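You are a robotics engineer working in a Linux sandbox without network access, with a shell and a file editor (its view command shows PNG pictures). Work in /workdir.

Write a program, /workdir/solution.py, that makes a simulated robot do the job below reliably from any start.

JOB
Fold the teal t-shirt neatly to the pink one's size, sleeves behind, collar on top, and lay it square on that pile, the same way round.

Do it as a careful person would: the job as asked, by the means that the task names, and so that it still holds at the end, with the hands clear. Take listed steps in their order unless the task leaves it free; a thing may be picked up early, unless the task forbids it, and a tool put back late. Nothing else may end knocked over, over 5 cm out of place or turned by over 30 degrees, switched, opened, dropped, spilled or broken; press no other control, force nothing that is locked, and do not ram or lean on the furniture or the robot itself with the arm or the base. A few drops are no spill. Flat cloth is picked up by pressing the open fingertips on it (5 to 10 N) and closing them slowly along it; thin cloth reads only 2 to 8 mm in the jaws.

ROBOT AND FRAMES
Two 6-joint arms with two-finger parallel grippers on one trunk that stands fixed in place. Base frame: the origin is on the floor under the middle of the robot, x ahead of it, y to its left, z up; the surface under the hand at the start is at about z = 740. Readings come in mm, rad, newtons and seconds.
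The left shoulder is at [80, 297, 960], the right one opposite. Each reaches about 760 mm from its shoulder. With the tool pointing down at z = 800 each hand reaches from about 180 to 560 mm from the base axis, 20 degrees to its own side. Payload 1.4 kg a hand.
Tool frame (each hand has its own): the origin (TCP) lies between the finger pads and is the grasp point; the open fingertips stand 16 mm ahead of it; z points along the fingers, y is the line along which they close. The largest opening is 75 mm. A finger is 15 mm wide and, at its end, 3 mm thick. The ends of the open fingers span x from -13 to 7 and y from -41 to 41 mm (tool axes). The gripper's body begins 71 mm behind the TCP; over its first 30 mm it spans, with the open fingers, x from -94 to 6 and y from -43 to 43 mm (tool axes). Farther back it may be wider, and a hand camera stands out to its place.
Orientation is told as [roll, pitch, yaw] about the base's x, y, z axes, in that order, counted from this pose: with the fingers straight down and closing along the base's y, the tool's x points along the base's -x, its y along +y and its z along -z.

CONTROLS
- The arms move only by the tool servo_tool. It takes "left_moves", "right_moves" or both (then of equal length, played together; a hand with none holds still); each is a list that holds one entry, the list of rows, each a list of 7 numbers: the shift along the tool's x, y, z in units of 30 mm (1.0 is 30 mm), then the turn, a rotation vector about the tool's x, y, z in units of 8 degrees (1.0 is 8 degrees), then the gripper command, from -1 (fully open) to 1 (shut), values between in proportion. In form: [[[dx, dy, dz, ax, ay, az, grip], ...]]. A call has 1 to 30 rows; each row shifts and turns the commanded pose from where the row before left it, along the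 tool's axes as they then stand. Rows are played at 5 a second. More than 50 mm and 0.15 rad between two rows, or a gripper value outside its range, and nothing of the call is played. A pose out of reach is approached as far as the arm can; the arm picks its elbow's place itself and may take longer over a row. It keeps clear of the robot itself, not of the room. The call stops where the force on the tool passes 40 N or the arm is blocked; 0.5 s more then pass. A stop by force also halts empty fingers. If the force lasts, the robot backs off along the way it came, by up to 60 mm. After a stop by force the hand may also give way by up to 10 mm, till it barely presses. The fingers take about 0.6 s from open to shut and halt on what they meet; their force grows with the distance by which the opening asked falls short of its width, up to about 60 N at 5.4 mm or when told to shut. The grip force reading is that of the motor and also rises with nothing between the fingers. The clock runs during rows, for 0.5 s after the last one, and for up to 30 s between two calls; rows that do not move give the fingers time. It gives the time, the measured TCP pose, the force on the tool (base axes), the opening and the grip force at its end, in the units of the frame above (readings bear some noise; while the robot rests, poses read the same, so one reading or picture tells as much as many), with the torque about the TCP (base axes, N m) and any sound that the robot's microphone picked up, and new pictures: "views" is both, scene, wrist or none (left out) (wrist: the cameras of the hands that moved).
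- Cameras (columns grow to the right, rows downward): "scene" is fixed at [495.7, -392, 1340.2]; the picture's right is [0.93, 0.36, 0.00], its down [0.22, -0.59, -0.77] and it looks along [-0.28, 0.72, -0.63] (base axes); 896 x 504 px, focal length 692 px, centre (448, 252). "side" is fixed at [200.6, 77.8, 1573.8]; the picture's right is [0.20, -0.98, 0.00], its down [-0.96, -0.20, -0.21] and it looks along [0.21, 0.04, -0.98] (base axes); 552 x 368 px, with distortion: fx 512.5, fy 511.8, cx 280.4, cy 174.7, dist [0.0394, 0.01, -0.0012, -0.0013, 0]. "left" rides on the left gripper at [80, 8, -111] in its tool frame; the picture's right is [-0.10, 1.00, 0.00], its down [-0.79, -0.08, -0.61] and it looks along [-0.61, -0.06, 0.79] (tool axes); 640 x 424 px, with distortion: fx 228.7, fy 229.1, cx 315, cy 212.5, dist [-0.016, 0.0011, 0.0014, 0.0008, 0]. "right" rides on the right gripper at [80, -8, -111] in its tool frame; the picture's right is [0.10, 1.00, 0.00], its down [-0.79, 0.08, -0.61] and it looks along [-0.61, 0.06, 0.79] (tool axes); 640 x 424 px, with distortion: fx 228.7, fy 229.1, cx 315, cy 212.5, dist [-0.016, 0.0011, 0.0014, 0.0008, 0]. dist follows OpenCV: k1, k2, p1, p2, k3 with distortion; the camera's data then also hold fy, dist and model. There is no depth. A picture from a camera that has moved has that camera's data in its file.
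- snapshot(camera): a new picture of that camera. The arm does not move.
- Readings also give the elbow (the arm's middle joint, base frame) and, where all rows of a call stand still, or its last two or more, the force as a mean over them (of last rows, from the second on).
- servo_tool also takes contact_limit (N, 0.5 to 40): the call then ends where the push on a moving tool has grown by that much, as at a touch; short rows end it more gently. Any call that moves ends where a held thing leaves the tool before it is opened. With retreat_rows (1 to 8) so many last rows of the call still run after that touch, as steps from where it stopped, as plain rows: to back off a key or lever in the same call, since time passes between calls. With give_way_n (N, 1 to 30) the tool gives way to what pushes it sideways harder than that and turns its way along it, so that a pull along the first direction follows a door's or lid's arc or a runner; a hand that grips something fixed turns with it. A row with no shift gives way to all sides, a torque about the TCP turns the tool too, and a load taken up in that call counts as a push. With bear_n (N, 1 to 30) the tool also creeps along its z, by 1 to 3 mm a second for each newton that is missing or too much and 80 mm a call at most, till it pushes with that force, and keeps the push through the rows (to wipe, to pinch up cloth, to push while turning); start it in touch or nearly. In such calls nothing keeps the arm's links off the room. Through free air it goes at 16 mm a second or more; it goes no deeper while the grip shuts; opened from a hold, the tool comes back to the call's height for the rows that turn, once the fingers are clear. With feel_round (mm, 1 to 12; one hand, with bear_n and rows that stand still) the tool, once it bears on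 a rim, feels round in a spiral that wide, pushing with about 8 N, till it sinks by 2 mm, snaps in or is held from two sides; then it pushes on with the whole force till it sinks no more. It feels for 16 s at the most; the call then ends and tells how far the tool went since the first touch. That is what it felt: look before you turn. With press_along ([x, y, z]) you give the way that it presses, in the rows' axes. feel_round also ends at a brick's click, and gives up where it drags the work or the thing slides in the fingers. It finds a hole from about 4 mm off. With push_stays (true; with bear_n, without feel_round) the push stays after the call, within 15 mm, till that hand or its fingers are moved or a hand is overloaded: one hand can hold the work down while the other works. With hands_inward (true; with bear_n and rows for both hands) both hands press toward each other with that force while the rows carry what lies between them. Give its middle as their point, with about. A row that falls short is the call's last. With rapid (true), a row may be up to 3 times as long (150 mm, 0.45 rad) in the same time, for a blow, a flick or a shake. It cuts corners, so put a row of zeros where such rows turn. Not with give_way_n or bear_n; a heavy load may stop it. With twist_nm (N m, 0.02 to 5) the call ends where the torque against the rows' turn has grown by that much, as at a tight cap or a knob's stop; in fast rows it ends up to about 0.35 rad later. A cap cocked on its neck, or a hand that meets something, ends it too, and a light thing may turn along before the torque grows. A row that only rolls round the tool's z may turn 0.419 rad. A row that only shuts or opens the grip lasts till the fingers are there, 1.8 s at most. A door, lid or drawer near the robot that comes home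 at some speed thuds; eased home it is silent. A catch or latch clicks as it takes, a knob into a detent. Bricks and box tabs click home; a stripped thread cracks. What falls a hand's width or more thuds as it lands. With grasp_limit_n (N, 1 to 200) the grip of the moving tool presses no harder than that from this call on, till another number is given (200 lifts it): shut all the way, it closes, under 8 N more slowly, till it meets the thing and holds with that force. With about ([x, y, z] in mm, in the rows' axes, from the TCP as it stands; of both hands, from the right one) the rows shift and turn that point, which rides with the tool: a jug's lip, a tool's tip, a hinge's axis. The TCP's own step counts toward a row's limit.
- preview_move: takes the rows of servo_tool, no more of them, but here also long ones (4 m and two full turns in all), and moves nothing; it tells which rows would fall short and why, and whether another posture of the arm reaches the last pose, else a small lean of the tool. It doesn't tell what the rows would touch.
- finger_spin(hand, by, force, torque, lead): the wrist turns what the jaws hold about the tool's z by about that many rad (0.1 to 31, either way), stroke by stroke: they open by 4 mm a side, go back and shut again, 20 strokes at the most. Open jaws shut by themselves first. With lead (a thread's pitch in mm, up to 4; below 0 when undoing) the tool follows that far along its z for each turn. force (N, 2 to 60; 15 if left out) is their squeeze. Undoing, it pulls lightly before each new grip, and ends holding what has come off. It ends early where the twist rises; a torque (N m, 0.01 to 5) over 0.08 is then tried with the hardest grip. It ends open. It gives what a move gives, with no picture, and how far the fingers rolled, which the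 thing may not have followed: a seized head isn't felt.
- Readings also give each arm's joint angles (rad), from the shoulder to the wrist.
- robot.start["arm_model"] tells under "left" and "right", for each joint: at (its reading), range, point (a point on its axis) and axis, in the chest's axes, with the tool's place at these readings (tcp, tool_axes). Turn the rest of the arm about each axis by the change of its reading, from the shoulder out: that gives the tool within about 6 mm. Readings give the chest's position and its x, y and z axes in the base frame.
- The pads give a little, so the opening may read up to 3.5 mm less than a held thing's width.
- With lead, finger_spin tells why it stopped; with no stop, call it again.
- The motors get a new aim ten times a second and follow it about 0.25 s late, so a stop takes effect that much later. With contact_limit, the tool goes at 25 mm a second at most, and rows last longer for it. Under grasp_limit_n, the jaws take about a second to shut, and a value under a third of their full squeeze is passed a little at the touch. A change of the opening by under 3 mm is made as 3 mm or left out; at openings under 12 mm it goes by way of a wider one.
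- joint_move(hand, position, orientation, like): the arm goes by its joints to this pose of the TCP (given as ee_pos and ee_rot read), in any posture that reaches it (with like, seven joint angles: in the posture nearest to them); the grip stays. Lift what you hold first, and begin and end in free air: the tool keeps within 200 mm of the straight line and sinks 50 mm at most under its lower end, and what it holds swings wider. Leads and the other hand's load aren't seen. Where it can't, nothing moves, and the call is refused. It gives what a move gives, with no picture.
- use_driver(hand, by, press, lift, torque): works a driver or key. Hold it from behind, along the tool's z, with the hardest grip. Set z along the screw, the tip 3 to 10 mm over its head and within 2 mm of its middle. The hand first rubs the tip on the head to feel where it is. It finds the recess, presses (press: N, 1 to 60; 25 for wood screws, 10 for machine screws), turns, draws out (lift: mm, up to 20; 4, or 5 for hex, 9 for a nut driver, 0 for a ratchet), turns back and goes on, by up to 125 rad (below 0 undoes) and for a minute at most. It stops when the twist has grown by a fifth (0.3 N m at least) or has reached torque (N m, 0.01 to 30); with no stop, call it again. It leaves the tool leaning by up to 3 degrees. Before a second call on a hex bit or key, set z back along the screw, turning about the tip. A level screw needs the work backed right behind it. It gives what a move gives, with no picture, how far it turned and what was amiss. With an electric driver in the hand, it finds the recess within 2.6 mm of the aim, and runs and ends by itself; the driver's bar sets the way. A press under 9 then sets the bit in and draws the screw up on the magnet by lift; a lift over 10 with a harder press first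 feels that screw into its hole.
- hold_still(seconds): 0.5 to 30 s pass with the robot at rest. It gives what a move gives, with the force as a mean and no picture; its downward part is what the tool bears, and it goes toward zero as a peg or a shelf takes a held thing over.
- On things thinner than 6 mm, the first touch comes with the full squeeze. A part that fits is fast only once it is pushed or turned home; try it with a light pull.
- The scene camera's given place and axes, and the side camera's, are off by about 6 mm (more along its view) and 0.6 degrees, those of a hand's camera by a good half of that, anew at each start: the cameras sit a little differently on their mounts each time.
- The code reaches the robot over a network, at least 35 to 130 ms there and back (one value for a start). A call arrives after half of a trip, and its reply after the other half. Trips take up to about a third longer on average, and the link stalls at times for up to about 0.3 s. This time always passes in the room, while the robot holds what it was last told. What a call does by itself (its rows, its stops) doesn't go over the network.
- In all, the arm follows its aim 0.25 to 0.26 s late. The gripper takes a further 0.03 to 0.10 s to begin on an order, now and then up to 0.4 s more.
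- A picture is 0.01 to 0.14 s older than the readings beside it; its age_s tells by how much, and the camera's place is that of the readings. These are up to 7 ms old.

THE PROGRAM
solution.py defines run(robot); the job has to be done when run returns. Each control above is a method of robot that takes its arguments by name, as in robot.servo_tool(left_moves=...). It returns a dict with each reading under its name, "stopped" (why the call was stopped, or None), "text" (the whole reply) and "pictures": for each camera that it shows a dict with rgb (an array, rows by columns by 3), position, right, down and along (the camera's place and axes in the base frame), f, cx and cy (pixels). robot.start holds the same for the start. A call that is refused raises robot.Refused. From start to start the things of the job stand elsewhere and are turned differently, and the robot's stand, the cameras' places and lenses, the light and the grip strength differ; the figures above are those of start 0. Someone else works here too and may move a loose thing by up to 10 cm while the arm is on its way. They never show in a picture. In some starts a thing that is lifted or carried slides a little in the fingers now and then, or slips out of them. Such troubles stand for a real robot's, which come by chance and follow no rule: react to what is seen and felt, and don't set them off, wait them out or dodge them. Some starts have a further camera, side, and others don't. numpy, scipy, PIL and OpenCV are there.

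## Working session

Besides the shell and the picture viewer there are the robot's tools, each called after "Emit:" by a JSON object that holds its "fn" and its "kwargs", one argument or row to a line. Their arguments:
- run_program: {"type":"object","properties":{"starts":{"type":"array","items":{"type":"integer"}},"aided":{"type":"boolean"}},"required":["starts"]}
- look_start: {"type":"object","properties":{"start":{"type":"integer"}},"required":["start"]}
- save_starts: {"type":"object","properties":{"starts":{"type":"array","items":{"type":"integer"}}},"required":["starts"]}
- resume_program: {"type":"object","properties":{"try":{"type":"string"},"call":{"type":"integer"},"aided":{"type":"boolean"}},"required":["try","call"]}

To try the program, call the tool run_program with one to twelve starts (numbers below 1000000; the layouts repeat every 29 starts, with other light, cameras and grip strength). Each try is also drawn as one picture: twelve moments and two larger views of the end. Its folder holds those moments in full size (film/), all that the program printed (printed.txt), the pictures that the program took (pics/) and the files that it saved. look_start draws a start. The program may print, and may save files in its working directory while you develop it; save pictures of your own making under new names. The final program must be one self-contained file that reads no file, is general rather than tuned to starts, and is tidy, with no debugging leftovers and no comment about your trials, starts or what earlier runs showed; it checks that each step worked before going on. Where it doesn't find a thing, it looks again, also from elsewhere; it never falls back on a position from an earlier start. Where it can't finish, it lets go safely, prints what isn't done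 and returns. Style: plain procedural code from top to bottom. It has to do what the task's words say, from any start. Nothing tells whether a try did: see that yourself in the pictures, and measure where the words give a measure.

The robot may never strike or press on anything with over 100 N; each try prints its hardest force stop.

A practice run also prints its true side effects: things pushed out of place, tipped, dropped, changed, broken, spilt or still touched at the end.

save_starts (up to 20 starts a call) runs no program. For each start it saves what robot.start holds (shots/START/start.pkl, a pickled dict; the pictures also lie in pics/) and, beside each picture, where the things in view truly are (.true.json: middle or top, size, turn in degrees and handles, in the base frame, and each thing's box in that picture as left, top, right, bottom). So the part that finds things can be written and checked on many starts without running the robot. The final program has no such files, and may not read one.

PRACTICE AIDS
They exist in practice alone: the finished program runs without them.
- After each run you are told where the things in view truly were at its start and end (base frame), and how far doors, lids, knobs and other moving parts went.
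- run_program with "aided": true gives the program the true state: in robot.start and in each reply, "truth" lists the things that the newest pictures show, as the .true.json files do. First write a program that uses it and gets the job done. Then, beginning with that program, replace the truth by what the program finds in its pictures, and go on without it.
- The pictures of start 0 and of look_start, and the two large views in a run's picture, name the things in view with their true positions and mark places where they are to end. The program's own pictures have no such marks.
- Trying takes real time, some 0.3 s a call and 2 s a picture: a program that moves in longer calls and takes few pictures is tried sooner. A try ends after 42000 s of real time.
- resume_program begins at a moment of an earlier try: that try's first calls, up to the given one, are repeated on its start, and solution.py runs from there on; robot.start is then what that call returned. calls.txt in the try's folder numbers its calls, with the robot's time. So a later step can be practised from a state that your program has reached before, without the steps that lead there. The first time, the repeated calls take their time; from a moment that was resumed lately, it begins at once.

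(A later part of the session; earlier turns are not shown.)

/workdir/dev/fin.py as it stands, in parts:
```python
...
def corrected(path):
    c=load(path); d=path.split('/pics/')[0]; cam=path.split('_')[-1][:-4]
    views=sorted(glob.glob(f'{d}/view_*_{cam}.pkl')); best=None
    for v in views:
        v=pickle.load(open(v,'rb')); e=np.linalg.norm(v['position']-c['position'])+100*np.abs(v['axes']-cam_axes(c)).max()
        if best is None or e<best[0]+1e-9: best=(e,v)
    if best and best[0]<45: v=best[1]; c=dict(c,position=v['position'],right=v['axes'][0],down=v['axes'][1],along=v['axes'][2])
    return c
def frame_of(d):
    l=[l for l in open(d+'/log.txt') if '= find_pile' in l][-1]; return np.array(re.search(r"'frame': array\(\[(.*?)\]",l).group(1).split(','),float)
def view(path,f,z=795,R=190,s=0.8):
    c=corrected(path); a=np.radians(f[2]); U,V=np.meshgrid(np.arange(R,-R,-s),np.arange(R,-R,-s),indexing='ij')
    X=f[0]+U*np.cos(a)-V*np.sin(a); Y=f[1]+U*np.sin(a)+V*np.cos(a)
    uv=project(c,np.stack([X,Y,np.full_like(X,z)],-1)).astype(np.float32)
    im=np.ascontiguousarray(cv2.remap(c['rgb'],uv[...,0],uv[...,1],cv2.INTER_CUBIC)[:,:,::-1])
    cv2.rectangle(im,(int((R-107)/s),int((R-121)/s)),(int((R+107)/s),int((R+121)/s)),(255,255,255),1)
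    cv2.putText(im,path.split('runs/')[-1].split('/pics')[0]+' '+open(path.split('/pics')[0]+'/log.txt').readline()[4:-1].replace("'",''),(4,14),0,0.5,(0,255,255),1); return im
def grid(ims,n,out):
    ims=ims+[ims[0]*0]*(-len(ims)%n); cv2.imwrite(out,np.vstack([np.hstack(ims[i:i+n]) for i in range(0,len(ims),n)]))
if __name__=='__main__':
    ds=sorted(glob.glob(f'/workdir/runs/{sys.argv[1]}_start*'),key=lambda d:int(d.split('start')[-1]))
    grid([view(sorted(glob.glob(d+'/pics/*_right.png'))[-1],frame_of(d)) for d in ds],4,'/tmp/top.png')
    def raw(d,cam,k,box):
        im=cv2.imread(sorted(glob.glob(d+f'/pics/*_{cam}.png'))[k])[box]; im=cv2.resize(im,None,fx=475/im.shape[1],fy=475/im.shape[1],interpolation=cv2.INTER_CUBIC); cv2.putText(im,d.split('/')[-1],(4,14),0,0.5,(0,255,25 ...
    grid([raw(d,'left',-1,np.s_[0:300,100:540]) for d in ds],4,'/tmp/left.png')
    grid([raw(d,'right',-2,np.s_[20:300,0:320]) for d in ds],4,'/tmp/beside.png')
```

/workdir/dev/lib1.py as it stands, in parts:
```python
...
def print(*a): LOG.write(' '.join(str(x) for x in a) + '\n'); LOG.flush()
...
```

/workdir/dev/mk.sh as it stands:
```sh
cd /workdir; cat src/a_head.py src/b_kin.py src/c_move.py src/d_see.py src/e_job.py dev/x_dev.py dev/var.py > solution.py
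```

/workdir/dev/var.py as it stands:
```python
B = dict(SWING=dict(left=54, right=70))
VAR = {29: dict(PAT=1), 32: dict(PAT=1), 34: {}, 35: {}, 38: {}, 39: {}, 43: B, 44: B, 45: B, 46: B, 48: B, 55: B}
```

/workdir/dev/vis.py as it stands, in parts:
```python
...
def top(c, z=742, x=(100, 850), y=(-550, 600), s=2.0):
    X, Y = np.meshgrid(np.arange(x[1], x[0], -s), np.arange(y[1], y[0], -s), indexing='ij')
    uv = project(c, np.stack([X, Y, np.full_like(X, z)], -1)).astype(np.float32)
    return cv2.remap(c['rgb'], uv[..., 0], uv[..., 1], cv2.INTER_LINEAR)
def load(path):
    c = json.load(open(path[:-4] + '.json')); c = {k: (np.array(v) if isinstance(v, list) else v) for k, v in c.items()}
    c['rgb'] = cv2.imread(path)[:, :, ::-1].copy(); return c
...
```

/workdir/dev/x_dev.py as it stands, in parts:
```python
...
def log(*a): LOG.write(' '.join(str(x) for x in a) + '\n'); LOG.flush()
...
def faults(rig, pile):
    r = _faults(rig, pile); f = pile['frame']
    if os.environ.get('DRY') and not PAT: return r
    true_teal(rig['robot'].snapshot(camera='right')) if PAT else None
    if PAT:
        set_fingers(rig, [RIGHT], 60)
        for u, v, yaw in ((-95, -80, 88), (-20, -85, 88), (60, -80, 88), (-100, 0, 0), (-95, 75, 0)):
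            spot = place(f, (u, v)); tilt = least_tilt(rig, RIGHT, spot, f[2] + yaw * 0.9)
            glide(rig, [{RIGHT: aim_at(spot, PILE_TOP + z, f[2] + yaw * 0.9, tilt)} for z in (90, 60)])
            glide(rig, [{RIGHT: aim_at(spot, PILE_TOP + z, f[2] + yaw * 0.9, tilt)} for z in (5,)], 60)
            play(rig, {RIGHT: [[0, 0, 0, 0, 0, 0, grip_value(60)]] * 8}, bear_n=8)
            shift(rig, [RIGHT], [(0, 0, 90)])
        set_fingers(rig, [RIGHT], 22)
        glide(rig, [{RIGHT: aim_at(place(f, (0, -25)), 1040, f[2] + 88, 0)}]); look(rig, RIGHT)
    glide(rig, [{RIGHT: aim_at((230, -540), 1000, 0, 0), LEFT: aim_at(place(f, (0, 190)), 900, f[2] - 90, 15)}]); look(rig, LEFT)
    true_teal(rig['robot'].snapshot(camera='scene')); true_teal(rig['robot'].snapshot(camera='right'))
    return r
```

```bash
cd /workdir; sed -i 's/((-95, -80, 88), (-20, -85, 88), (60, -80, 88), (-100, 0, 0), (-95, 75, 0))/((-80, -80, 88), (-10, -85, 88), (60, -80, 88), (-80, 0, 88), (-80, 75, 88))/' dev/x_dev.py; sed -i 's/29: dict(PAT=1), 32: dict(PAT=1), 34: {}, 35: {}, 38: {}, 39: {}/29: {}, 32: dict(PAT=1), 34: {}, 35: {}, 38: dict(PAT=1), 39: dict(PAT=1)/' dev/var.py; bash dev/mk.sh; mkdir -p /tmp/dry/a /tmp/dry/b; (cd /tmp/dry/a; for s in 29 32 34 35 38 39; do python3 /workdir/dev/dry3.py $s 2>&1 | grep -v "^Its\|^Done" | cut -c1-150; done) & (cd /tmp/dry/b; for s in 43 44 45 46 48 55; do python3 /workdir/dev/dry3.py $s 2>&1 | grep -v "^Its\|^Done" | cut -c1-150; done); wait
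```

```text
29 time 133
43 time 134
44 time 134
32 time 179
34 calibrate/learn_errors       rows 8 gap 242@0 margin {'l': 0.11} body {'l': 40} wall 387 lean {'l': 64} <<<
34 calibrate/learn_errors       rows 22 gap 443@15 margin {'l': 0.37} body {'l': 99} wall 394 lean {'l': 75} <<<
34 calibrate/learn_errors       rows 13 gap 477@0 margin {'l': 0.13} body {'l': 99} wall 400 lean {'l': 5} <<<
34 calibrate/learn_errors       rows 16 gap 418@9 margin {'l': 0.03} body {'l': 99} wall 387 lean {'l': 0} <<<
34 calibrate/learn_errors       rows 9 gap 329@8 margin {'r': 0.04} body {'r': 99} wall 387 lean {'r': 4} <<<
34 calibrate/learn_errors       rows 5 gap 343@0 margin {'r': 0.07} body {'r': 99} wall 387 lean {'r': 17} <<<
34 calibrate/learn_errors       rows 13 gap 125@12 margin {'r': 0.22} body {'r': 99} wall 387 lean {'r': 74} <<<
34 calibrate/learn_errors       rows 21 gap 100@18 margin {'r': 0.18} body {'r': 68} wall 387 lean {'r': 71} <<<
34 calibrate/learn_errors       rows 12 gap 107@0 margin {'r': 0.13} body {'r': 72} wall 387 lean {'r': 10} <<<
34 calibrate/learn_errors       rows 18 gap 185@0 margin {'r': 0.03} body {'r': 93} wall 387 lean {'r': 0} <<<
34 spot_pile/overview           rows 9 gap 329@8 margin {'r': 0.03} body {'r': 99} wall 387 lean {'r': 4} <<<
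34 find_pile                    rows 3 gap 334@0 margin {'r': 0.06} body {'r': 99} wall 387 lean {'r': 5} <<<
34 time 134
45 lay_on_pile                  rows 12 gap 57@10 margin {'l': 0.46, 'r': 0.67} body {'l': -7, 'r': 99} wall 125 lean {'l': 40, 'r': 16} <<<
45 lay_on_pile/let_go/set_fingers rows 2 gap 57@0 margin {'l': 0.96, 'r': 0.92} body {'l': -6, 'r': 99} wall 123 lean {'l': 40, 'r': 16} <<<
45 lay_on_pile/let_go/shift     rows 5 gap 57@4 margin {'l': 0.96, 'r': 0.67} body {'l': -6, 'r': 99} wall 166 lean {'l': 40, 'r': 16} <<<
45 time 134
35 time 133
46 time 133
48 calibrate/learn_errors       rows 8 gap 242@0 margin {'l': 0.11} body {'l': 40} wall 387 lean {'l': 64} <<<
48 calibrate/learn_errors       rows 22 gap 443@15 margin {'l': 0.37} body {'l': 99} wall 393 lean {'l': 75} <<<
48 calibrate/learn_errors       rows 13 gap 477@0 margin {'l': 0.13} body {'l': 99} wall 401 lean {'l': 5} <<<
48 calibrate/learn_errors       rows 16 gap 418@9 margin {'l': 0.03} body {'l': 99} wall 387 lean {'l': 0} <<<
48 calibrate/learn_errors       rows 9 gap 329@8 margin {'r': 0.04} body {'r': 99} wall 387 lean {'r': 4} <<<
48 calibrate/learn_errors       rows 5 gap 343@0 margin {'r': 0.07} body {'r': 99} wall 387 lean {'r': 17} <<<
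48 calibrate/learn_errors       rows 13 gap 125@12 margin {'r': 0.22} body {'r': 99} wall 387 lean {'r': 74} <<<
48 calibrate/learn_errors       rows 21 gap 100@18 margin {'r': 0.18} body {'r': 68} wall 387 lean {'r': 71} <<<
48 calibrate/learn_errors       rows 12 gap 107@0 margin {'r': 0.13} body {'r': 73} wall 387 lean {'r': 10} <<<
48 calibrate/learn_errors       rows 18 gap 185@0 margin {'r': 0.03} body {'r': 94} wall 387 lean {'r': 0} <<<
48 spot_pile/overview           rows 9 gap 330@8 margin {'r': 0.03} body {'r': 99} wall 387 lean {'r': 4} <<<
48 find_pile                    rows 3 gap 299@2 margin {'r': 0.05} body {'r': 99} wall 387 lean {'r': 5} <<<
48 time 133
38 time 179
55 calibrate/learn_errors       rows 8 gap 242@0 margin {'l': 0.11} body {'l': 40} wall 388 lean {'l': 64} <<<
55 calibrate/learn_errors       rows 22 gap 443@15 margin {'l': 0.37} body {'l': 99} wall 394 lean {'l': 75} <<<
55 calibrate/learn_errors       rows 13 gap 477@0 margin {'l': 0.13} body {'l': 99} wall 401 lean {'l': 5} <<<
55 calibrate/learn_errors       rows 16 gap 418@9 margin {'l': 0.03} body {'l': 99} wall 387 lean {'l': 0} <<<
55 calibrate/learn_errors       rows 9 gap 329@8 margin {'r': 0.04} body {'r': 99} wall 387 lean {'r': 4} <<<
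55 calibrate/learn_errors       rows 5 gap 343@0 margin {'r': 0.07} body {'r': 99} wall 387 lean {'r': 17} <<<
55 calibrate/learn_errors       rows 13 gap 125@12 margin {'r': 0.22} body {'r': 99} wall 387 lean {'r': 74} <<<
55 calibrate/learn_errors       rows 21 gap 100@18 margin {'r': 0.18} body {'r': 68} wall 387 lean {'r': 71} <<<
55 calibrate/learn_errors       rows 12 gap 107@0 margin {'r': 0.13} body {'r': 72} wall 387 lean {'r': 10} <<<
55 calibrate/learn_errors       rows 18 gap 185@0 margin {'r': 0.04} body {'r': 94} wall 387 lean {'r': 0} <<<
55 spot_pile/overview           rows 9 gap 329@8 margin {'r': 0.03} body {'r': 99} wall 387 lean {'r': 4} <<<
55 find_pile                    rows 3 gap 339@0 margin {'r': 0.06} body {'r': 99} wall 387 lean {'r': 5} <<<
55 time 135
39 time 180
```

Emit:
{"fn": "run_program", "kwargs": {
  "starts": [29,32,34,35,38,39,43,44,45,46,48,55],
  "aided": true
}}

```text
start 29: the program ran to its end; ended at 159 s after 92 calls; force stops 0; side effects: none; picture: runs/018_start29/film.png
truly, at the start (base frame, mm): teal t-shirt middle [489.0, 122.0, 742.0], its own corners (two of the hem, then the upper outer ends) [[226.0, 299.0, 742.0], [233.0, -66.0, 743.0], [622.0, -149.0, 743.0], [610.0, 399.0, 743.0]], the middle of its top edge [713.0, 127.0, 742.0], 100% lying open; folded pink t-shirt middle [334.0, -323.0, 771.0], turned -90.0 degrees; folded grey t-shirt middle [332.0, -320.0, 750.0], turned -93.0 degrees
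truly, at the end (base frame, mm): teal t-shirt middle [331.0, -317.0, 796.0], its own corners (two of the hem, then the upper outer ends) [[451.0, -255.0, 782.0], [424.0, -320.0, 783.0], [351.0, -296.0, 782.0], [367.0, -331.0, 796.0]], the middle of its top edge [451.0, -308.0, 785.0], 28% lying open; folded pink t-shirt middle [334.0, -323.0, 771.0], turned -90.0 degrees; folded grey t-shirt middle [332.0, -320.0, 750.0], turned -93.0 degrees
truly, parts that move: white card box inner wall turns from 90 (shut) to 0 (open) degrees: 0 at the start, 0 to 0 on the way, 0 at the end; white card box wall top turns from 90 (shut) to 0 (open) degrees: 0 at the start, 0 to 0 on the way, 0 at the end; white card box right front ear turns from 90 (shut) to 0 (open) degrees: 0 at the start, 0 to 0 on the way, 0 at the end; white card box front wall turns from 90 (shut) to 0 (open) degrees: -0 at the start, -0 to -0 on the way, -0 at the end; white card box left front ear turns from 90 (shut) to 0 (open) degrees: 0 at the start, 0 to 0 on the way, 0 at the end; white card box left side turns from 90 (shut) to 0 (open) degrees: 0 at the start, 0 to 0 on the way, 0 at the end; white card box back wall turns from 90 (shut) to 0 (open) degrees: -0 at the start, -0 to -0 on the way, -0 at the end; white card box left back ear turns from 90 (shut) to 0 (open) degrees: 0 at the start, 0 to 0 on the way, 0 at the end
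Its far, left, near and right edges lie 14, 6, 6 and -2 mm beyond those of the pink shirt; its collar is 10 mm off the middle.
Done: the teal t-shirt lies folded on the pile.

start 32: the program ran to its end; ended at 194 s after 117 calls; force stops 0; side effects: none; picture: runs/018_start32/film.png
truly, at the start (base frame, mm): teal t-shirt middle [451.0, 185.0, 742.0], its own corners (two of the hem, then the upper outer ends) [[183.0, 354.0, 742.0], [201.0, -10.0, 743.0], [592.0, -82.0, 742.0], [564.0, 466.0, 743.0]], the middle of its top edge [675.0, 197.0, 742.0], 100% lying open; folded pink t-shirt middle [388.0, -301.0, 771.0], turned -100.0 degrees; folded grey t-shirt middle [386.0, -303.0, 750.0], turned -102.0 degrees; white card box inner wall middle [313.0, -438.0, 741.0], turned to 0.0 degrees (shut 90.0, open 0.0)
truly, at the end (base frame, mm): teal t-shirt middle [381.0, -298.0, 794.0], its own corners (two of the hem, then the upper outer ends) [[499.0, -259.0, 783.0], [465.0, -322.0, 783.0], [392.0, -276.0, 782.0], [410.0, -314.0, 798.0]], the middle of its top edge [496.0, -319.0, 787.0], 29% lying open; folded pink t-shirt middle [388.0, -301.0, 771.0], turned -100.0 degrees; folded grey t-shirt middle [386.0, -303.0, 750.0], turned -102.0 degrees; white card box inner wall middle [313.0, -438.0, 741.0], turned to 0.0 degrees (shut 90.0, open 0.0)
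truly, parts that move: white card box inner wall turns from 90 (shut) to 0 (open) degrees: 0 at the start, 0 to 0 on the way, 0 at the end; white card box wall top turns from 90 (shut) to 0 (open) degrees: 0 at the start, 0 to 0 on the way, 0 at the end; white card box right front ear turns from 90 (shut) to 0 (open) degrees: 0 at the start, 0 to 0 on the way, 0 at the end; white card box front wall turns from 90 (shut) to 0 (open) degrees: -0 at the start, -0 to -0 on the way, -0 at the end; white card box right side turns from 90 (shut) to 0 (open) degrees: 0 at the start, 0 to 0 on the way, 0 at the end; white card box left front ear turns from 90 (shut) to 0 (open) degrees: 0 at the start, 0 to 0 on the way, 0 at the end; white card box left side turns from 90 (shut) to 0 (open) degrees: 0 at the start, 0 to 0 on the way, 0 at the end; white card box back wall turns from 90 (shut) to 0 (open) degrees: -0 at the start, -0 to -0 on the way, -0 at the end
Its far, left, near and right edges lie 13, 1, 0 and 12 mm beyond those of the pink shirt; its collar is -3 mm off the middle.
Done: the teal t-shirt lies folded on the pile.

start 34: the program ran to its end; ended at 157 s after 92 calls; force stops 0; side effects: none; picture: runs/018_start34/film.png
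truly, at the start (base frame, mm): teal t-shirt middle [447.0, 95.0, 742.0], its own corners (two of the hem, then the upper outer ends) [[187.0, 277.0, 742.0], [187.0, -87.0, 743.0], [574.0, -180.0, 743.0], [574.0, 369.0, 743.0]], the middle of its top edge [671.0, 95.0, 742.0], 100% lying open; folded pink t-shirt middle [339.0, -323.0, 771.0], turned -100.0 degrees; folded grey t-shirt middle [337.0, -326.0, 750.0], turned -103.0 degrees
truly, at the end (base frame, mm): teal t-shirt middle [330.0, -321.0, 795.0], its own corners (two of the hem, then the upper outer ends) [[462.0, -268.0, 783.0], [423.0, -358.0, 783.0], [323.0, -295.0, 782.0], [373.0, -352.0, 788.0]], the middle of its top edge [443.0, -335.0, 789.0], 28% lying open; folded pink t-shirt middle [339.0, -323.0, 771.0], turned -100.0 degrees; folded grey t-shirt middle [337.0, -326.0, 750.0], turned -103.0 degrees
truly, parts that move: white card box inner wall turns from 90 (shut) to 0 (open) degrees: 0 at the start, 0 to 0 on the way, 0 at the end; white card box wall top turns from 90 (shut) to 0 (open) degrees: 0 at the start, 0 to 0 on the way, 0 at the end; white card box right front ear turns from 90 (shut) to 0 (open) degrees: 0 at the start, 0 to 0 on the way, 0 at the end; white card box front wall turns from 90 (shut) to 0 (open) degrees: -0 at the start, -0 to -0 on the way, -0 at the end; white card box left front ear turns from 90 (shut) to 0 (open) degrees: 0 at the start, 0 to 0 on the way, 0 at the end; white card box right side turns from 90 (shut) to 0 (open) degrees: 0 at the start, 0 to 0 on the way, 0 at the end; white card box left side turns from 90 (shut) to 0 (open) degrees: 0 at the start, 0 to 0 on the way, 0 at the end; white card box right back ear turns from 90 (shut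) to 0 (open) degrees: 0 at the start, 0 to 0 on the way, 0 at the end
Its far, left, near and right edges lie 8, 7, 2 and 11 mm beyond those of the pink shirt; its collar is 4 mm off the middle.
Done: the teal t-shirt lies folded on the pile.

start 35: the program ran to its end; ended at 156 s after 92 calls; force stops 0; side effects: none; picture: runs/018_start35/film.png
truly, at the start (base frame, mm): teal t-shirt middle [450.0, 137.0, 742.0], its own corners (two of the hem, then the upper outer ends) [[204.0, 338.0, 742.0], [178.0, -25.0, 743.0], [556.0, -146.0, 743.0], [596.0, 402.0, 743.0]], the middle of its top edge [673.0, 121.0, 742.0], 100% lying open; folded pink t-shirt middle [360.0, -296.0, 771.0], turned -100.0 degrees; folded grey t-shirt middle [358.0, -299.0, 750.0], turned -102.0 degrees
truly, at the end (base frame, mm): teal t-shirt middle [335.0, -298.0, 795.0], its own corners (two of the hem, then the upper outer ends) [[438.0, -226.0, 783.0], [424.0, -332.0, 783.0], [307.0, -272.0, 782.0], [399.0, -296.0, 785.0]], the middle of its top edge [445.0, -330.0, 795.0], 30% lying open; folded pink t-shirt middle [360.0, -296.0, 771.0], turned -100.0 degrees; folded grey t-shirt middle [358.0, -299.0, 750.0], turned -102.0 degrees
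truly, parts that move: white card box inner wall turns from 90 (shut) to 0 (open) degrees: 0 at the start, 0 to 0 on the way, 0 at the end; white card box wall top turns from 90 (shut) to 0 (open) degrees: 0 at the start, 0 to 0 on the way, 0 at the end; white card box right front ear turns from 90 (shut) to 0 (open) degrees: 0 at the start, 0 to 0 on the way, 0 at the end; white card box front wall turns from 90 (shut) to 0 (open) degrees: -0 at the start, -0 to -0 on the way, -0 at the end; white card box left front ear turns from 90 (shut) to 0 (open) degrees: 0 at the start, 0 to 0 on the way, 0 at the end; white card box right side turns from 90 (shut) to 0 (open) degrees: 0 at the start, 0 to 0 on the way, 0 at the end; white card box left side turns from 90 (shut) to 0 (open) degrees: 0 at the start, 0 to 0 on the way, 0 at the end; white card box back wall turns from 90 (shut) to 0 (open) degrees: -0 at the start, -0 to -0 on the way, -0 at the end
Its far, left, near and right edges lie -11, 4, 23 and 16 mm beyond those of the pink shirt; its collar is -20 mm off the middle.
Done: the teal t-shirt lies folded on the pile.

start 38: the program ran to its end; ended at 203 s after 117 calls; force stops 0; side effects: none; picture: runs/018_start38/film.png
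truly, at the start (base frame, mm): teal t-shirt middle [485.0, 134.0, 742.0], its own corners (two of the hem, then the upper outer ends) [[212.0, 296.0, 742.0], [240.0, -68.0, 743.0], [632.0, -130.0, 743.0], [591.0, 417.0, 743.0]], the middle of its top edge [708.0, 150.0, 742.0], 100% lying open; folded pink t-shirt middle [391.0, -295.0, 771.0], turned -102.0 degrees; folded grey t-shirt middle [389.0, -296.0, 750.0], turned -105.0 degrees
truly, at the end (base frame, mm): teal t-shirt middle [377.0, -296.0, 794.0], its own corners (two of the hem, then the upper outer ends) [[520.0, -265.0, 782.0], [457.0, -313.0, 783.0], [369.0, -256.0, 782.0], [412.0, -345.0, 798.0]], the middle of its top edge [489.0, -318.0, 791.0], 27% lying open; folded pink t-shirt middle [391.0, -295.0, 771.0], turned -102.0 degrees; folded grey t-shirt middle [389.0, -296.0, 750.0], turned -105.0 degrees
truly, parts that move: white card box right front ear turns from 90 (shut) to 0 (open) degrees: 0 at the start, 0 to 0 on the way, 0 at the end; white card box inner wall turns from 90 (shut) to 0 (open) degrees: 0 at the start, 0 to 0 on the way, 0 at the end; white card box wall top turns from 90 (shut) to 0 (open) degrees: 0 at the start, 0 to 0 on the way, 0 at the end; white card box front wall turns from 90 (shut) to 0 (open) degrees: -0 at the start, -0 to -0 on the way, -0 at the end; white card box right side turns from 90 (shut) to 0 (open) degrees: 0 at the start, 0 to 0 on the way, 0 at the end; white card box left front ear turns from 90 (shut) to 0 (open) degrees: 0 at the start, 0 to 0 on the way, 0 at the end; white card box left side turns from 90 (shut) to 0 (open) degrees: 0 at the start, 0 to 0 on the way, 0 at the end; white card box right back ear turns from 90 (shut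) to 0 (open) degrees: 0 at the start, 0 to 0 on the way, 0 at the end
Its far, left, near and right edges lie 4, 2, -4 and 8 mm beyond those of the pink shirt; its collar is 1 mm off the middle.
Done: the teal t-shirt lies folded on the pile.

start 39: the program ran to its end; ended at 205 s after 117 calls; force stops 0; side effects: none; picture: runs/018_start39/film.png
truly, at the start (base frame, mm): teal t-shirt middle [439.0, 130.0, 742.0], its own corners (two of the hem, then the upper outer ends) [[185.0, 320.0, 742.0], [174.0, -44.0, 743.0], [557.0, -149.0, 743.0], [574.0, 400.0, 743.0]], the middle of its top edge [663.0, 122.0, 742.0], 100% lying open; folded pink t-shirt middle [405.0, -330.0, 771.0], turned -82.0 degrees; folded grey t-shirt middle [406.0, -321.0, 750.0], turned -84.0 degrees
truly, at the end (base frame, mm): teal t-shirt middle [396.0, -331.0, 793.0], its own corners (two of the hem, then the upper outer ends) [[521.0, -254.0, 781.0], [483.0, -329.0, 783.0], [387.0, -296.0, 782.0], [442.0, -311.0, 783.0]], the middle of its top edge [515.0, -309.0, 786.0], 29% lying open; folded pink t-shirt middle [405.0, -330.0, 771.0], turned -82.0 degrees; folded grey t-shirt middle [406.0, -321.0, 750.0], turned -84.0 degrees
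truly, parts that move: white card box inner wall turns from 90 (shut) to 0 (open) degrees: 0 at the start, 0 to 0 on the way, 0 at the end; white card box wall top turns from 90 (shut) to 0 (open) degrees: 0 at the start, 0 to 0 on the way, 0 at the end; white card box front wall turns from 90 (shut) to 0 (open) degrees: -0 at the start, -0 to -0 on the way, -0 at the end; white card box left front ear turns from 90 (shut) to 0 (open) degrees: 0 at the start, 0 to 0 on the way, 0 at the end; white card box left side turns from 90 (shut) to 0 (open) degrees: 0 at the start, 0 to 0 on the way, 0 at the end; white card box left back ear turns from 90 (shut) to 0 (open) degrees: 0 at the start, 0 to 0 on the way, 0 at the end; white card box back wall turns from 90 (shut) to 0 (open) degrees: -0 at the start, -0 to -0 on the way, -0 at the end; white card box right front ear turns from 90 (shut) to 0 (open) degrees: 0 at the start, 0 to 0 on the way, 0 at the end
Its far, left, near and right edges lie 11, -1, 6 and 7 mm beyond those of the pink shirt; its collar is -1 mm off the middle.
Done: the teal t-shirt lies folded on the pile.

start 43: the program ran to its end; ended at 157 s after 92 calls; force stops 0; side effects: none; picture: runs/018_start43/film.png
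truly, at the start (base frame, mm): teal t-shirt middle [472.0, 151.0, 742.0], its own corners (two of the hem, then the upper outer ends) [[218.0, 340.0, 742.0], [207.0, -24.0, 743.0], [591.0, -127.0, 743.0], [606.0, 421.0, 743.0]], the middle of its top edge [696.0, 144.0, 742.0], 100% lying open; folded pink t-shirt middle [374.0, -306.0, 771.0], turned -80.0 degrees; folded grey t-shirt middle [374.0, -296.0, 750.0], turned -83.0 degrees
truly, at the end (base frame, mm): teal t-shirt middle [368.0, -307.0, 796.0], its own corners (two of the hem, then the upper outer ends) [[477.0, -247.0, 783.0], [464.0, -314.0, 783.0], [364.0, -277.0, 782.0], [422.0, -309.0, 801.0]], the middle of its top edge [485.0, -286.0, 783.0], 27% lying open; folded pink t-shirt middle [374.0, -306.0, 771.0], turned -80.0 degrees; folded grey t-shirt middle [374.0, -296.0, 750.0], turned -83.0 degrees
truly, parts that move: white card box inner wall turns from 90 (shut) to 0 (open) degrees: 0 at the start, 0 to 0 on the way, 0 at the end; white card box wall top turns from 90 (shut) to 0 (open) degrees: 0 at the start, 0 to 0 on the way, 0 at the end; white card box front wall turns from 90 (shut) to 0 (open) degrees: -0 at the start, -0 to -0 on the way, -0 at the end; white card box left front ear turns from 90 (shut) to 0 (open) degrees: 0 at the start, 0 to 0 on the way, 0 at the end; white card box left side turns from 90 (shut) to 0 (open) degrees: 0 at the start, 0 to 0 on the way, 0 at the end; white card box left back ear turns from 90 (shut) to 0 (open) degrees: 0 at the start, 0 to 0 on the way, 0 at the end; white card box back wall turns from 90 (shut) to 0 (open) degrees: -0 at the start, -0 to -0 on the way, -0 at the end; white card box right front ear turns from 90 (shut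) to 0 (open) degrees: 0 at the start, 0 to 0 on the way, 0 at the end
Its far, left, near and right edges lie 10, 0, -2 and 14 mm beyond those of the pink shirt; its collar is -3 mm off the middle.
Done: the teal t-shirt lies folded on the pile.

start 44: the program ran to its end; ended at 165 s after 92 calls; force stops 0; side effects: none; picture: runs/018_start44/film.png
truly, at the start (base frame, mm): teal t-shirt middle [434.0, 184.0, 742.0], its own corners (two of the hem, then the upper outer ends) [[174.0, 366.0, 742.0], [175.0, 1.0, 743.0], [561.0, -90.0, 743.0], [561.0, 458.0, 743.0]], the middle of its top edge [658.0, 184.0, 742.0], 100% lying open; folded pink t-shirt middle [359.0, -287.0, 771.0], turned -97.0 degrees; folded grey t-shirt middle [356.0, -289.0, 750.0], turned -99.0 degrees
truly, at the end (base frame, mm): teal t-shirt middle [350.0, -286.0, 796.0], its own corners (two of the hem, then the upper outer ends) [[474.0, -244.0, 783.0], [447.0, -309.0, 783.0], [363.0, -256.0, 782.0], [383.0, -313.0, 792.0]], the middle of its top edge [467.0, -302.0, 788.0], 27% lying open; folded pink t-shirt middle [359.0, -287.0, 771.0], turned -97.0 degrees; folded grey t-shirt middle [356.0, -289.0, 750.0], turned -99.0 degrees; white card box inner wall middle [313.0, -438.0, 741.0], turned to 0.0 degrees (shut 90.0, open 0.0)
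truly, parts that move: white card box inner wall turns from 90 (shut) to 0 (open) degrees: 0 at the start, 0 to 0 on the way, 0 at the end; white card box wall top turns from 90 (shut) to 0 (open) degrees: 0 at the start, 0 to 0 on the way, 0 at the end; white card box right front ear turns from 90 (shut) to 0 (open) degrees: 0 at the start, 0 to 0 on the way, 0 at the end; white card box front wall turns from 90 (shut) to 0 (open) degrees: -0 at the start, -0 to -0 on the way, -0 at the end; white card box right side turns from 90 (shut) to 0 (open) degrees: 0 at the start, 0 to 0 on the way, 0 at the end; white card box left front ear turns from 90 (shut) to 0 (open) degrees: 0 at the start, 0 to 0 on the way, 0 at the end; white card box left side turns from 90 (shut) to 0 (open) degrees: 0 at the start, 0 to 0 on the way, 0 at the end; white card box right back ear turns from 90 (shut) to 0 (open) degrees: 0 at the start, 0 to 0 on the way, 0 at the end
Its far, left, near and right edges lie 7, 4, -3 and 2 mm beyond those of the pink shirt; its collar is 6 mm off the middle.
Done: the teal t-shirt lies folded on the pile.

start 45: the program ran to its end; ended at 172 s after 95 calls; force stops 0; side effects: none; picture: runs/018_start45/film.png
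truly, at the start (base frame, mm): teal t-shirt middle [480.0, 117.0, 742.0], its own corners (two of the hem, then the upper outer ends) [[220.0, 299.0, 742.0], [221.0, -66.0, 743.0], [607.0, -157.0, 743.0], [606.0, 391.0, 743.0]], the middle of its top edge [704.0, 117.0, 742.0], 100% lying open; folded pink t-shirt middle [312.0, -311.0, 771.0], turned -90.0 degrees; folded grey t-shirt middle [309.0, -309.0, 750.0], turned -93.0 degrees
truly, at the end (base frame, mm): teal t-shirt middle [317.0, -304.0, 796.0], its own corners (two of the hem, then the upper outer ends) [[435.0, -258.0, 780.0], [409.0, -329.0, 783.0], [327.0, -282.0, 782.0], [385.0, -312.0, 784.0]], the middle of its top edge [434.0, -304.0, 789.0], 28% lying open; folded pink t-shirt middle [312.0, -311.0, 771.0], turned -90.0 degrees; folded grey t-shirt middle [309.0, -309.0, 750.0], turned -93.0 degrees
truly, parts that move: white card box inner wall turns from 90 (shut) to 0 (open) degrees: 0 at the start, 0 to 0 on the way, 0 at the end; white card box wall top turns from 90 (shut) to 0 (open) degrees: 0 at the start, 0 to 0 on the way, 0 at the end; white card box front wall turns from 90 (shut) to 0 (open) degrees: -0 at the start, -0 to -0 on the way, -0 at the end; white card box left front ear turns from 90 (shut) to 0 (open) degrees: 0 at the start, 0 to 0 on the way, 0 at the end; white card box left side turns from 90 (shut) to 0 (open) degrees: 0 at the start, 0 to 0 on the way, 0 at the end; white card box left back ear turns from 90 (shut) to 0 (open) degrees: 0 at the start, 0 to 0 on the way, 0 at the end; white card box back wall turns from 90 (shut) to 0 (open) degrees: -0 at the start, -0 to -0 on the way, -0 at the end; white card box right front ear turns from 90 (shut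) to 0 (open) degrees: 0 at the start, 0 to 0 on the way, 0 at the end
Its far, left, near and right edges lie 25, 20, 4 and -2 mm beyond those of the pink shirt; its collar is 2 mm off the middle.
Not done: it is not of the pink shirt's size; it is not square on the pile.

start 46: the program ran to its end; ended at 161 s after 92 calls; force stops 0; side effects: none; picture: runs/018_start46/film.png
truly, at the start (base frame, mm): teal t-shirt middle [473.0, 132.0, 742.0], its own corners (two of the hem, then the upper outer ends) [[218.0, 320.0, 742.0], [209.0, -45.0, 743.0], [594.0, -145.0, 743.0], [606.0, 403.0, 743.0]], the middle of its top edge [697.0, 127.0, 742.0], 100% lying open; folded pink t-shirt middle [433.0, -314.0, 771.0], turned -101.0 degrees; folded grey t-shirt middle [431.0, -316.0, 750.0], turned -104.0 degrees; white card box inner wall middle [313.0, -488.0, 741.0], turned to 0.0 degrees (shut 90.0, open 0.0)
truly, at the end (base frame, mm): teal t-shirt middle [428.0, -312.0, 797.0], its own corners (two of the hem, then the upper outer ends) [[555.0, -284.0, 783.0], [524.0, -366.0, 783.0], [427.0, -280.0, 782.0], [464.0, -339.0, 789.0]], the middle of its top edge [542.0, -335.0, 790.0], 26% lying open; folded pink t-shirt middle [433.0, -314.0, 771.0], turned -101.0 degrees; folded grey t-shirt middle [431.0, -316.0, 750.0], turned -104.0 degrees
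truly, parts that move: white card box inner wall turns from 90 (shut) to 0 (open) degrees: 0 at the start, 0 to 0 on the way, 0 at the end; white card box wall top turns from 90 (shut) to 0 (open) degrees: 0 at the start, 0 to 0 on the way, 0 at the end; white card box front wall turns from 90 (shut) to 0 (open) degrees: -0 at the start, -0 to -0 on the way, -0 at the end; white card box left front ear turns from 90 (shut) to 0 (open) degrees: 0 at the start, 0 to 0 on the way, 0 at the end; white card box left side turns from 90 (shut) to 0 (open) degrees: 0 at the start, 0 to 0 on the way, 0 at the end; white card box back wall turns from 90 (shut) to 0 (open) degrees: -0 at the start, -0 to -0 on the way, -0 at the end; white card box left back ear turns from 90 (shut) to 0 (open) degrees: 0 at the start, 0 to 0 on the way, 0 at the end; white card box right front ear turns from 90 (shut) to 0 (open) degrees: 0 at the start, 0 to 0 on the way, 0 at the end
Its far, left, near and right edges lie 13, 5, -9 and 7 mm beyond those of the pink shirt; its collar is -1 mm off the middle.
Done: the teal t-shirt lies folded on the pile.

start 48: the program ran to its end; ended at 162 s after 92 calls; force stops 0; side effects: none; picture: runs/018_start48/film.png
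truly, at the start (base frame, mm): teal t-shirt middle [447.0, 95.0, 742.0], its own corners (two of the hem, then the upper outer ends) [[187.0, 277.0, 742.0], [187.0, -87.0, 743.0], [574.0, -180.0, 743.0], [574.0, 369.0, 743.0]], the middle of its top edge [671.0, 95.0, 742.0], 100% lying open; folded pink t-shirt middle [335.0, -276.0, 771.0], turned -100.0 degrees; folded grey t-shirt middle [333.0, -279.0, 750.0], turned -102.0 degrees
truly, at the end (base frame, mm): teal t-shirt middle [330.0, -276.0, 797.0], its own corners (two of the hem, then the upper outer ends) [[464.0, -233.0, 781.0], [425.0, -307.0, 783.0], [331.0, -237.0, 782.0], [373.0, -313.0, 800.0]], the middle of its top edge [444.0, -294.0, 789.0], 26% lying open; folded pink t-shirt middle [335.0, -276.0, 771.0], turned -100.0 degrees; folded grey t-shirt middle [333.0, -279.0, 750.0], turned -102.0 degrees
truly, parts that move: white card box inner wall turns from 90 (shut) to 0 (open) degrees: 0 at the start, 0 to 0 on the way, 0 at the end; white card box wall top turns from 90 (shut) to 0 (open) degrees: 0 at the start, 0 to 0 on the way, 0 at the end; white card box right front ear turns from 90 (shut) to 0 (open) degrees: 0 at the start, 0 to 0 on the way, 0 at the end; white card box front wall turns from 90 (shut) to 0 (open) degrees: -0 at the start, -0 to -0 on the way, -0 at the end; white card box left front ear turns from 90 (shut) to 0 (open) degrees: 0 at the start, 0 to 0 on the way, 0 at the end; white card box left side turns from 90 (shut) to 0 (open) degrees: 0 at the start, 0 to 0 on the way, 0 at the end; white card box left back ear turns from 90 (shut) to 0 (open) degrees: 0 at the start, 0 to 0 on the way, 0 at the end; white card box back wall turns from 90 (shut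) to 0 (open) degrees: -0 at the start, -0 to -0 on the way, -0 at the end
Its far, left, near and right edges lie 9, -4, -4 and 0 mm beyond those of the pink shirt; its collar is -9 mm off the middle.
Done: the teal t-shirt lies folded on the pile.

start 55: the program ran to its end; ended at 160 s after 92 calls; force stops 0; side effects: none; picture: runs/018_start55/film.png
truly, at the start (base frame, mm): teal t-shirt middle [447.0, 95.0, 742.0], its own corners (two of the hem, then the upper outer ends) [[187.0, 277.0, 742.0], [187.0, -87.0, 743.0], [574.0, -180.0, 743.0], [574.0, 369.0, 743.0]], the middle of its top edge [671.0, 95.0, 742.0], 100% lying open; folded pink t-shirt middle [360.0, -336.0, 771.0], turned -76.0 degrees; folded grey t-shirt middle [359.0, -327.0, 750.0], turned -79.0 degrees
truly, at the end (base frame, mm): teal t-shirt middle [362.0, -341.0, 794.0], its own corners (two of the hem, then the upper outer ends) [[469.0, -258.0, 780.0], [471.0, -333.0, 783.0], [355.0, -301.0, 782.0], [406.0, -332.0, 782.0]], the middle of its top edge [473.0, -306.0, 789.0], 28% lying open; folded pink t-shirt middle [360.0, -336.0, 771.0], turned -76.0 degrees; folded grey t-shirt middle [359.0, -327.0, 750.0], turned -79.0 degrees
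truly, parts that move: white card box inner wall turns from 90 (shut) to 0 (open) degrees: 0 at the start, 0 to 0 on the way, 0 at the end; white card box wall top turns from 90 (shut) to 0 (open) degrees: 0 at the start, 0 to 0 on the way, 0 at the end; white card box front wall turns from 90 (shut) to 0 (open) degrees: -0 at the start, -0 to -0 on the way, -0 at the end; white card box left front ear turns from 90 (shut) to 0 (open) degrees: 0 at the start, 0 to 0 on the way, 0 at the end; white card box left side turns from 90 (shut) to 0 (open) degrees: 0 at the start, 0 to 0 on the way, 0 at the end; white card box back wall turns from 90 (shut) to 0 (open) degrees: -0 at the start, -0 to -0 on the way, -0 at the end; white card box left back ear turns from 90 (shut) to 0 (open) degrees: 0 at the start, 0 to 0 on the way, 0 at the end; white card box right front ear turns from 90 (shut) to 0 (open) degrees: 0 at the start, 0 to 0 on the way, 0 at the end
Its far, left, near and right edges lie 14, -4, -2 and 13 mm beyond those of the pink shirt; its collar is -7 mm off the middle.
Done: the teal t-shirt lies folded on the pile.
```

```bash
cd /workdir; cat > dev/top.py <<'E'
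"""top views of a batch -> /tmp/top.png ; left views -> /tmp/left.png"""
import sys; sys.path.insert(0,'/workdir/dev')
from fin import *
ds=sorted(glob.glob(f'/workdir/runs/{sys.argv[1]}_start*'),key=lambda d:int(d.split('start')[-1]))
ims=[];more=[]
for d in ds:
    f=frame_of(d); a=np.radians(f[2]); want=np.r_[f[:2]-105*np.array([-np.sin(a),np.cos(a)]),1165]
    c=[p for p in sorted(glob.glob(d+'/pics/*_right.png'))[-5:] if np.linalg.norm(load(p)['position']-want)<50]
    if not c: print('no top view',d); continue
    ims.append(view(c[0],f,R=170,s=0.72))
    if len(c)>1: more.append(view(c[-1],f,R=170,s=0.72))
    print(d.split('/')[-1],[l.split('] ')[-1].split()[0] for l in open(d+'/log.txt') if 'TRUE' in l][-3:],end=' | ')
grid(ims+more,4,'/tmp/top.png')
def raw(d,cam,k,box):
    im=cv2.imread(sorted(glob.glob(d+f'/pics/*_{cam}.png'))[k])[box]; im=cv2.resize(im,None,fx=475/im.shape[1],fy=475/im.shape[1],interpolation=cv2.INTER_CUBIC); cv2.putText(im,d.split('/')[-1],(4,14),0,0.5,(0,255,255),1); return im
grid([raw(d,'left',-1,np.s_[100:300,110:410]) for d in ds],4,'/tmp/left.png')
E
python3 dev/top.py 018; echo; for d in runs/018_start*; do echo $d $(grep "follow_pile frame" $d/log.txt | head -1 | cut -d' ' -f7-) $(grep "take_side/pinch/set" $d/log.txt | sed 's/.* w //' | cut -d' ' -f1) $(grep "= search_print" $d/log.txt | sed 's/.*float32//'); done; grep -h '!!' runs/018*/log.txt | cut -c1-150 | sort | uniq -c | sort -rn | head
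```

```text
018_start29 ['834.0', '832.0', '832.0'] | 018_start32 ['829.0', '823.0', '823.0'] | 018_start34 ['829.0', '823.0', '823.0'] | 018_start35 ['825.0', '823.0', '823.0'] | 018_start38 ['830.0', '827.0', '827.0'] | 018_start39 ['822.0', '814.0', '814.0'] | 018_start43 ['826.0', '823.0', '823.0'] | 018_start44 ['836.0', '834.0', '834.0'] | 018_start45 ['831.0', '825.0', '825.0'] | 018_start46 ['833.0', '831.0', '831.0'] | 018_start48 ['843.0', '840.0', '840.0'] | 018_start55 ['829.0', '821.0', '821.0'] | 
runs/018_start29 frame [ 327.9 -333.8 -2. ] moved [ -7. -11. -3.9] lean [ 0.2 0. -0.4] met 0.91 294 4.1 4.9 (0.94840515)) (0.8824006))
runs/018_start32 frame [ 390.5 -315.1 -8.6] moved [ 8.4 -5.1 -0.6] lean [ 0.1 0. -0.3] met 0.94 318 4.3 5.0 (0.96513)) (0.9043889))
runs/018_start34 frame [ 330.7 -336.1 -9.7] moved [-1.1 -4.7 -0.6] lean [ 0.2 0. -0.4] met 0.95 240 4.2 5.2 (0.9474921)) (0.907673))
runs/018_start35 frame [ 353.5 -308.3 -9.2] moved [ 0.7 -2. -0.5] lean [ 0.1 0. -0.2] met 0.94 257 4.4 5.9 (0.9293764)) (0.9306358))
runs/018_start38 frame [ 396.9 -305.9 -9. ] moved [12.2 -7.5 1.7] lean [-0. 0. 0.1] met 0.66 339 4.3 5.4 (0.9446516)) (0.9114069))
runs/018_start39 frame [ 416.9 -341.7 9.9] moved [ 8.4 -9.3 0.4] lean [ 0.1 0. -0.2] met 0.93 148 4.2 5.2 (0.9587958)) (0.91849095))
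runs/018_start43 frame [ 375.5 -321.8 10.4] moved [ 4.9 -11.1 -0.6] lean [ 0.1 0. -0.3] met 0.95 225 5.4 5.1 (0.947705)) (0.9326059))
runs/018_start44 frame [ 374.9 -303.2 -6.1] moved [11. -7.6 -0.3] lean [ 0.1 0. -0.4] met 0.97 218 4.8 5.3 (0.952472)) (0.8955552))
runs/018_start45 frame [ 314.3 -336.4 1.1] moved [ 4.5 -12.7 -1.1] lean [ 0.2 0. -0.5] met 0.95 280 4.4 5.5 (0.96613777)) (0.9106231))
runs/018_start46 frame [ 439. -330.6 -8.3] moved [ 0.2 -10.6 1.8] lean [ 0. 0. -0.] met 0.78 114 3.5 6.2 (0.9397482)) (0.87011147))
runs/018_start48 frame [ 330.4 -293.6 -9. ] moved [ 1.7 -13.1 -1.4] lean [ 0.2 0. -0.6] met 0.94 252 7.9 5.6 (0.9497939)) (0.9071095))
runs/018_start55 frame [ 362. -357.6 14.6] moved [ 0.5 -10. -0.7] lean [ 0.1 0. -0.3] met 0.97 192 6.0 5.0 (0.9508652)) (0.9362196))
      2    !! stopped in row 8 (left hand): the held thing left the tool; the commanded pose is now the measured one
      1    !! left hand out of reach, approached as far as the arm can: row 1 (row 1: the arm can't take that pose from this posture; short by 0.0 mm and 0.07
```

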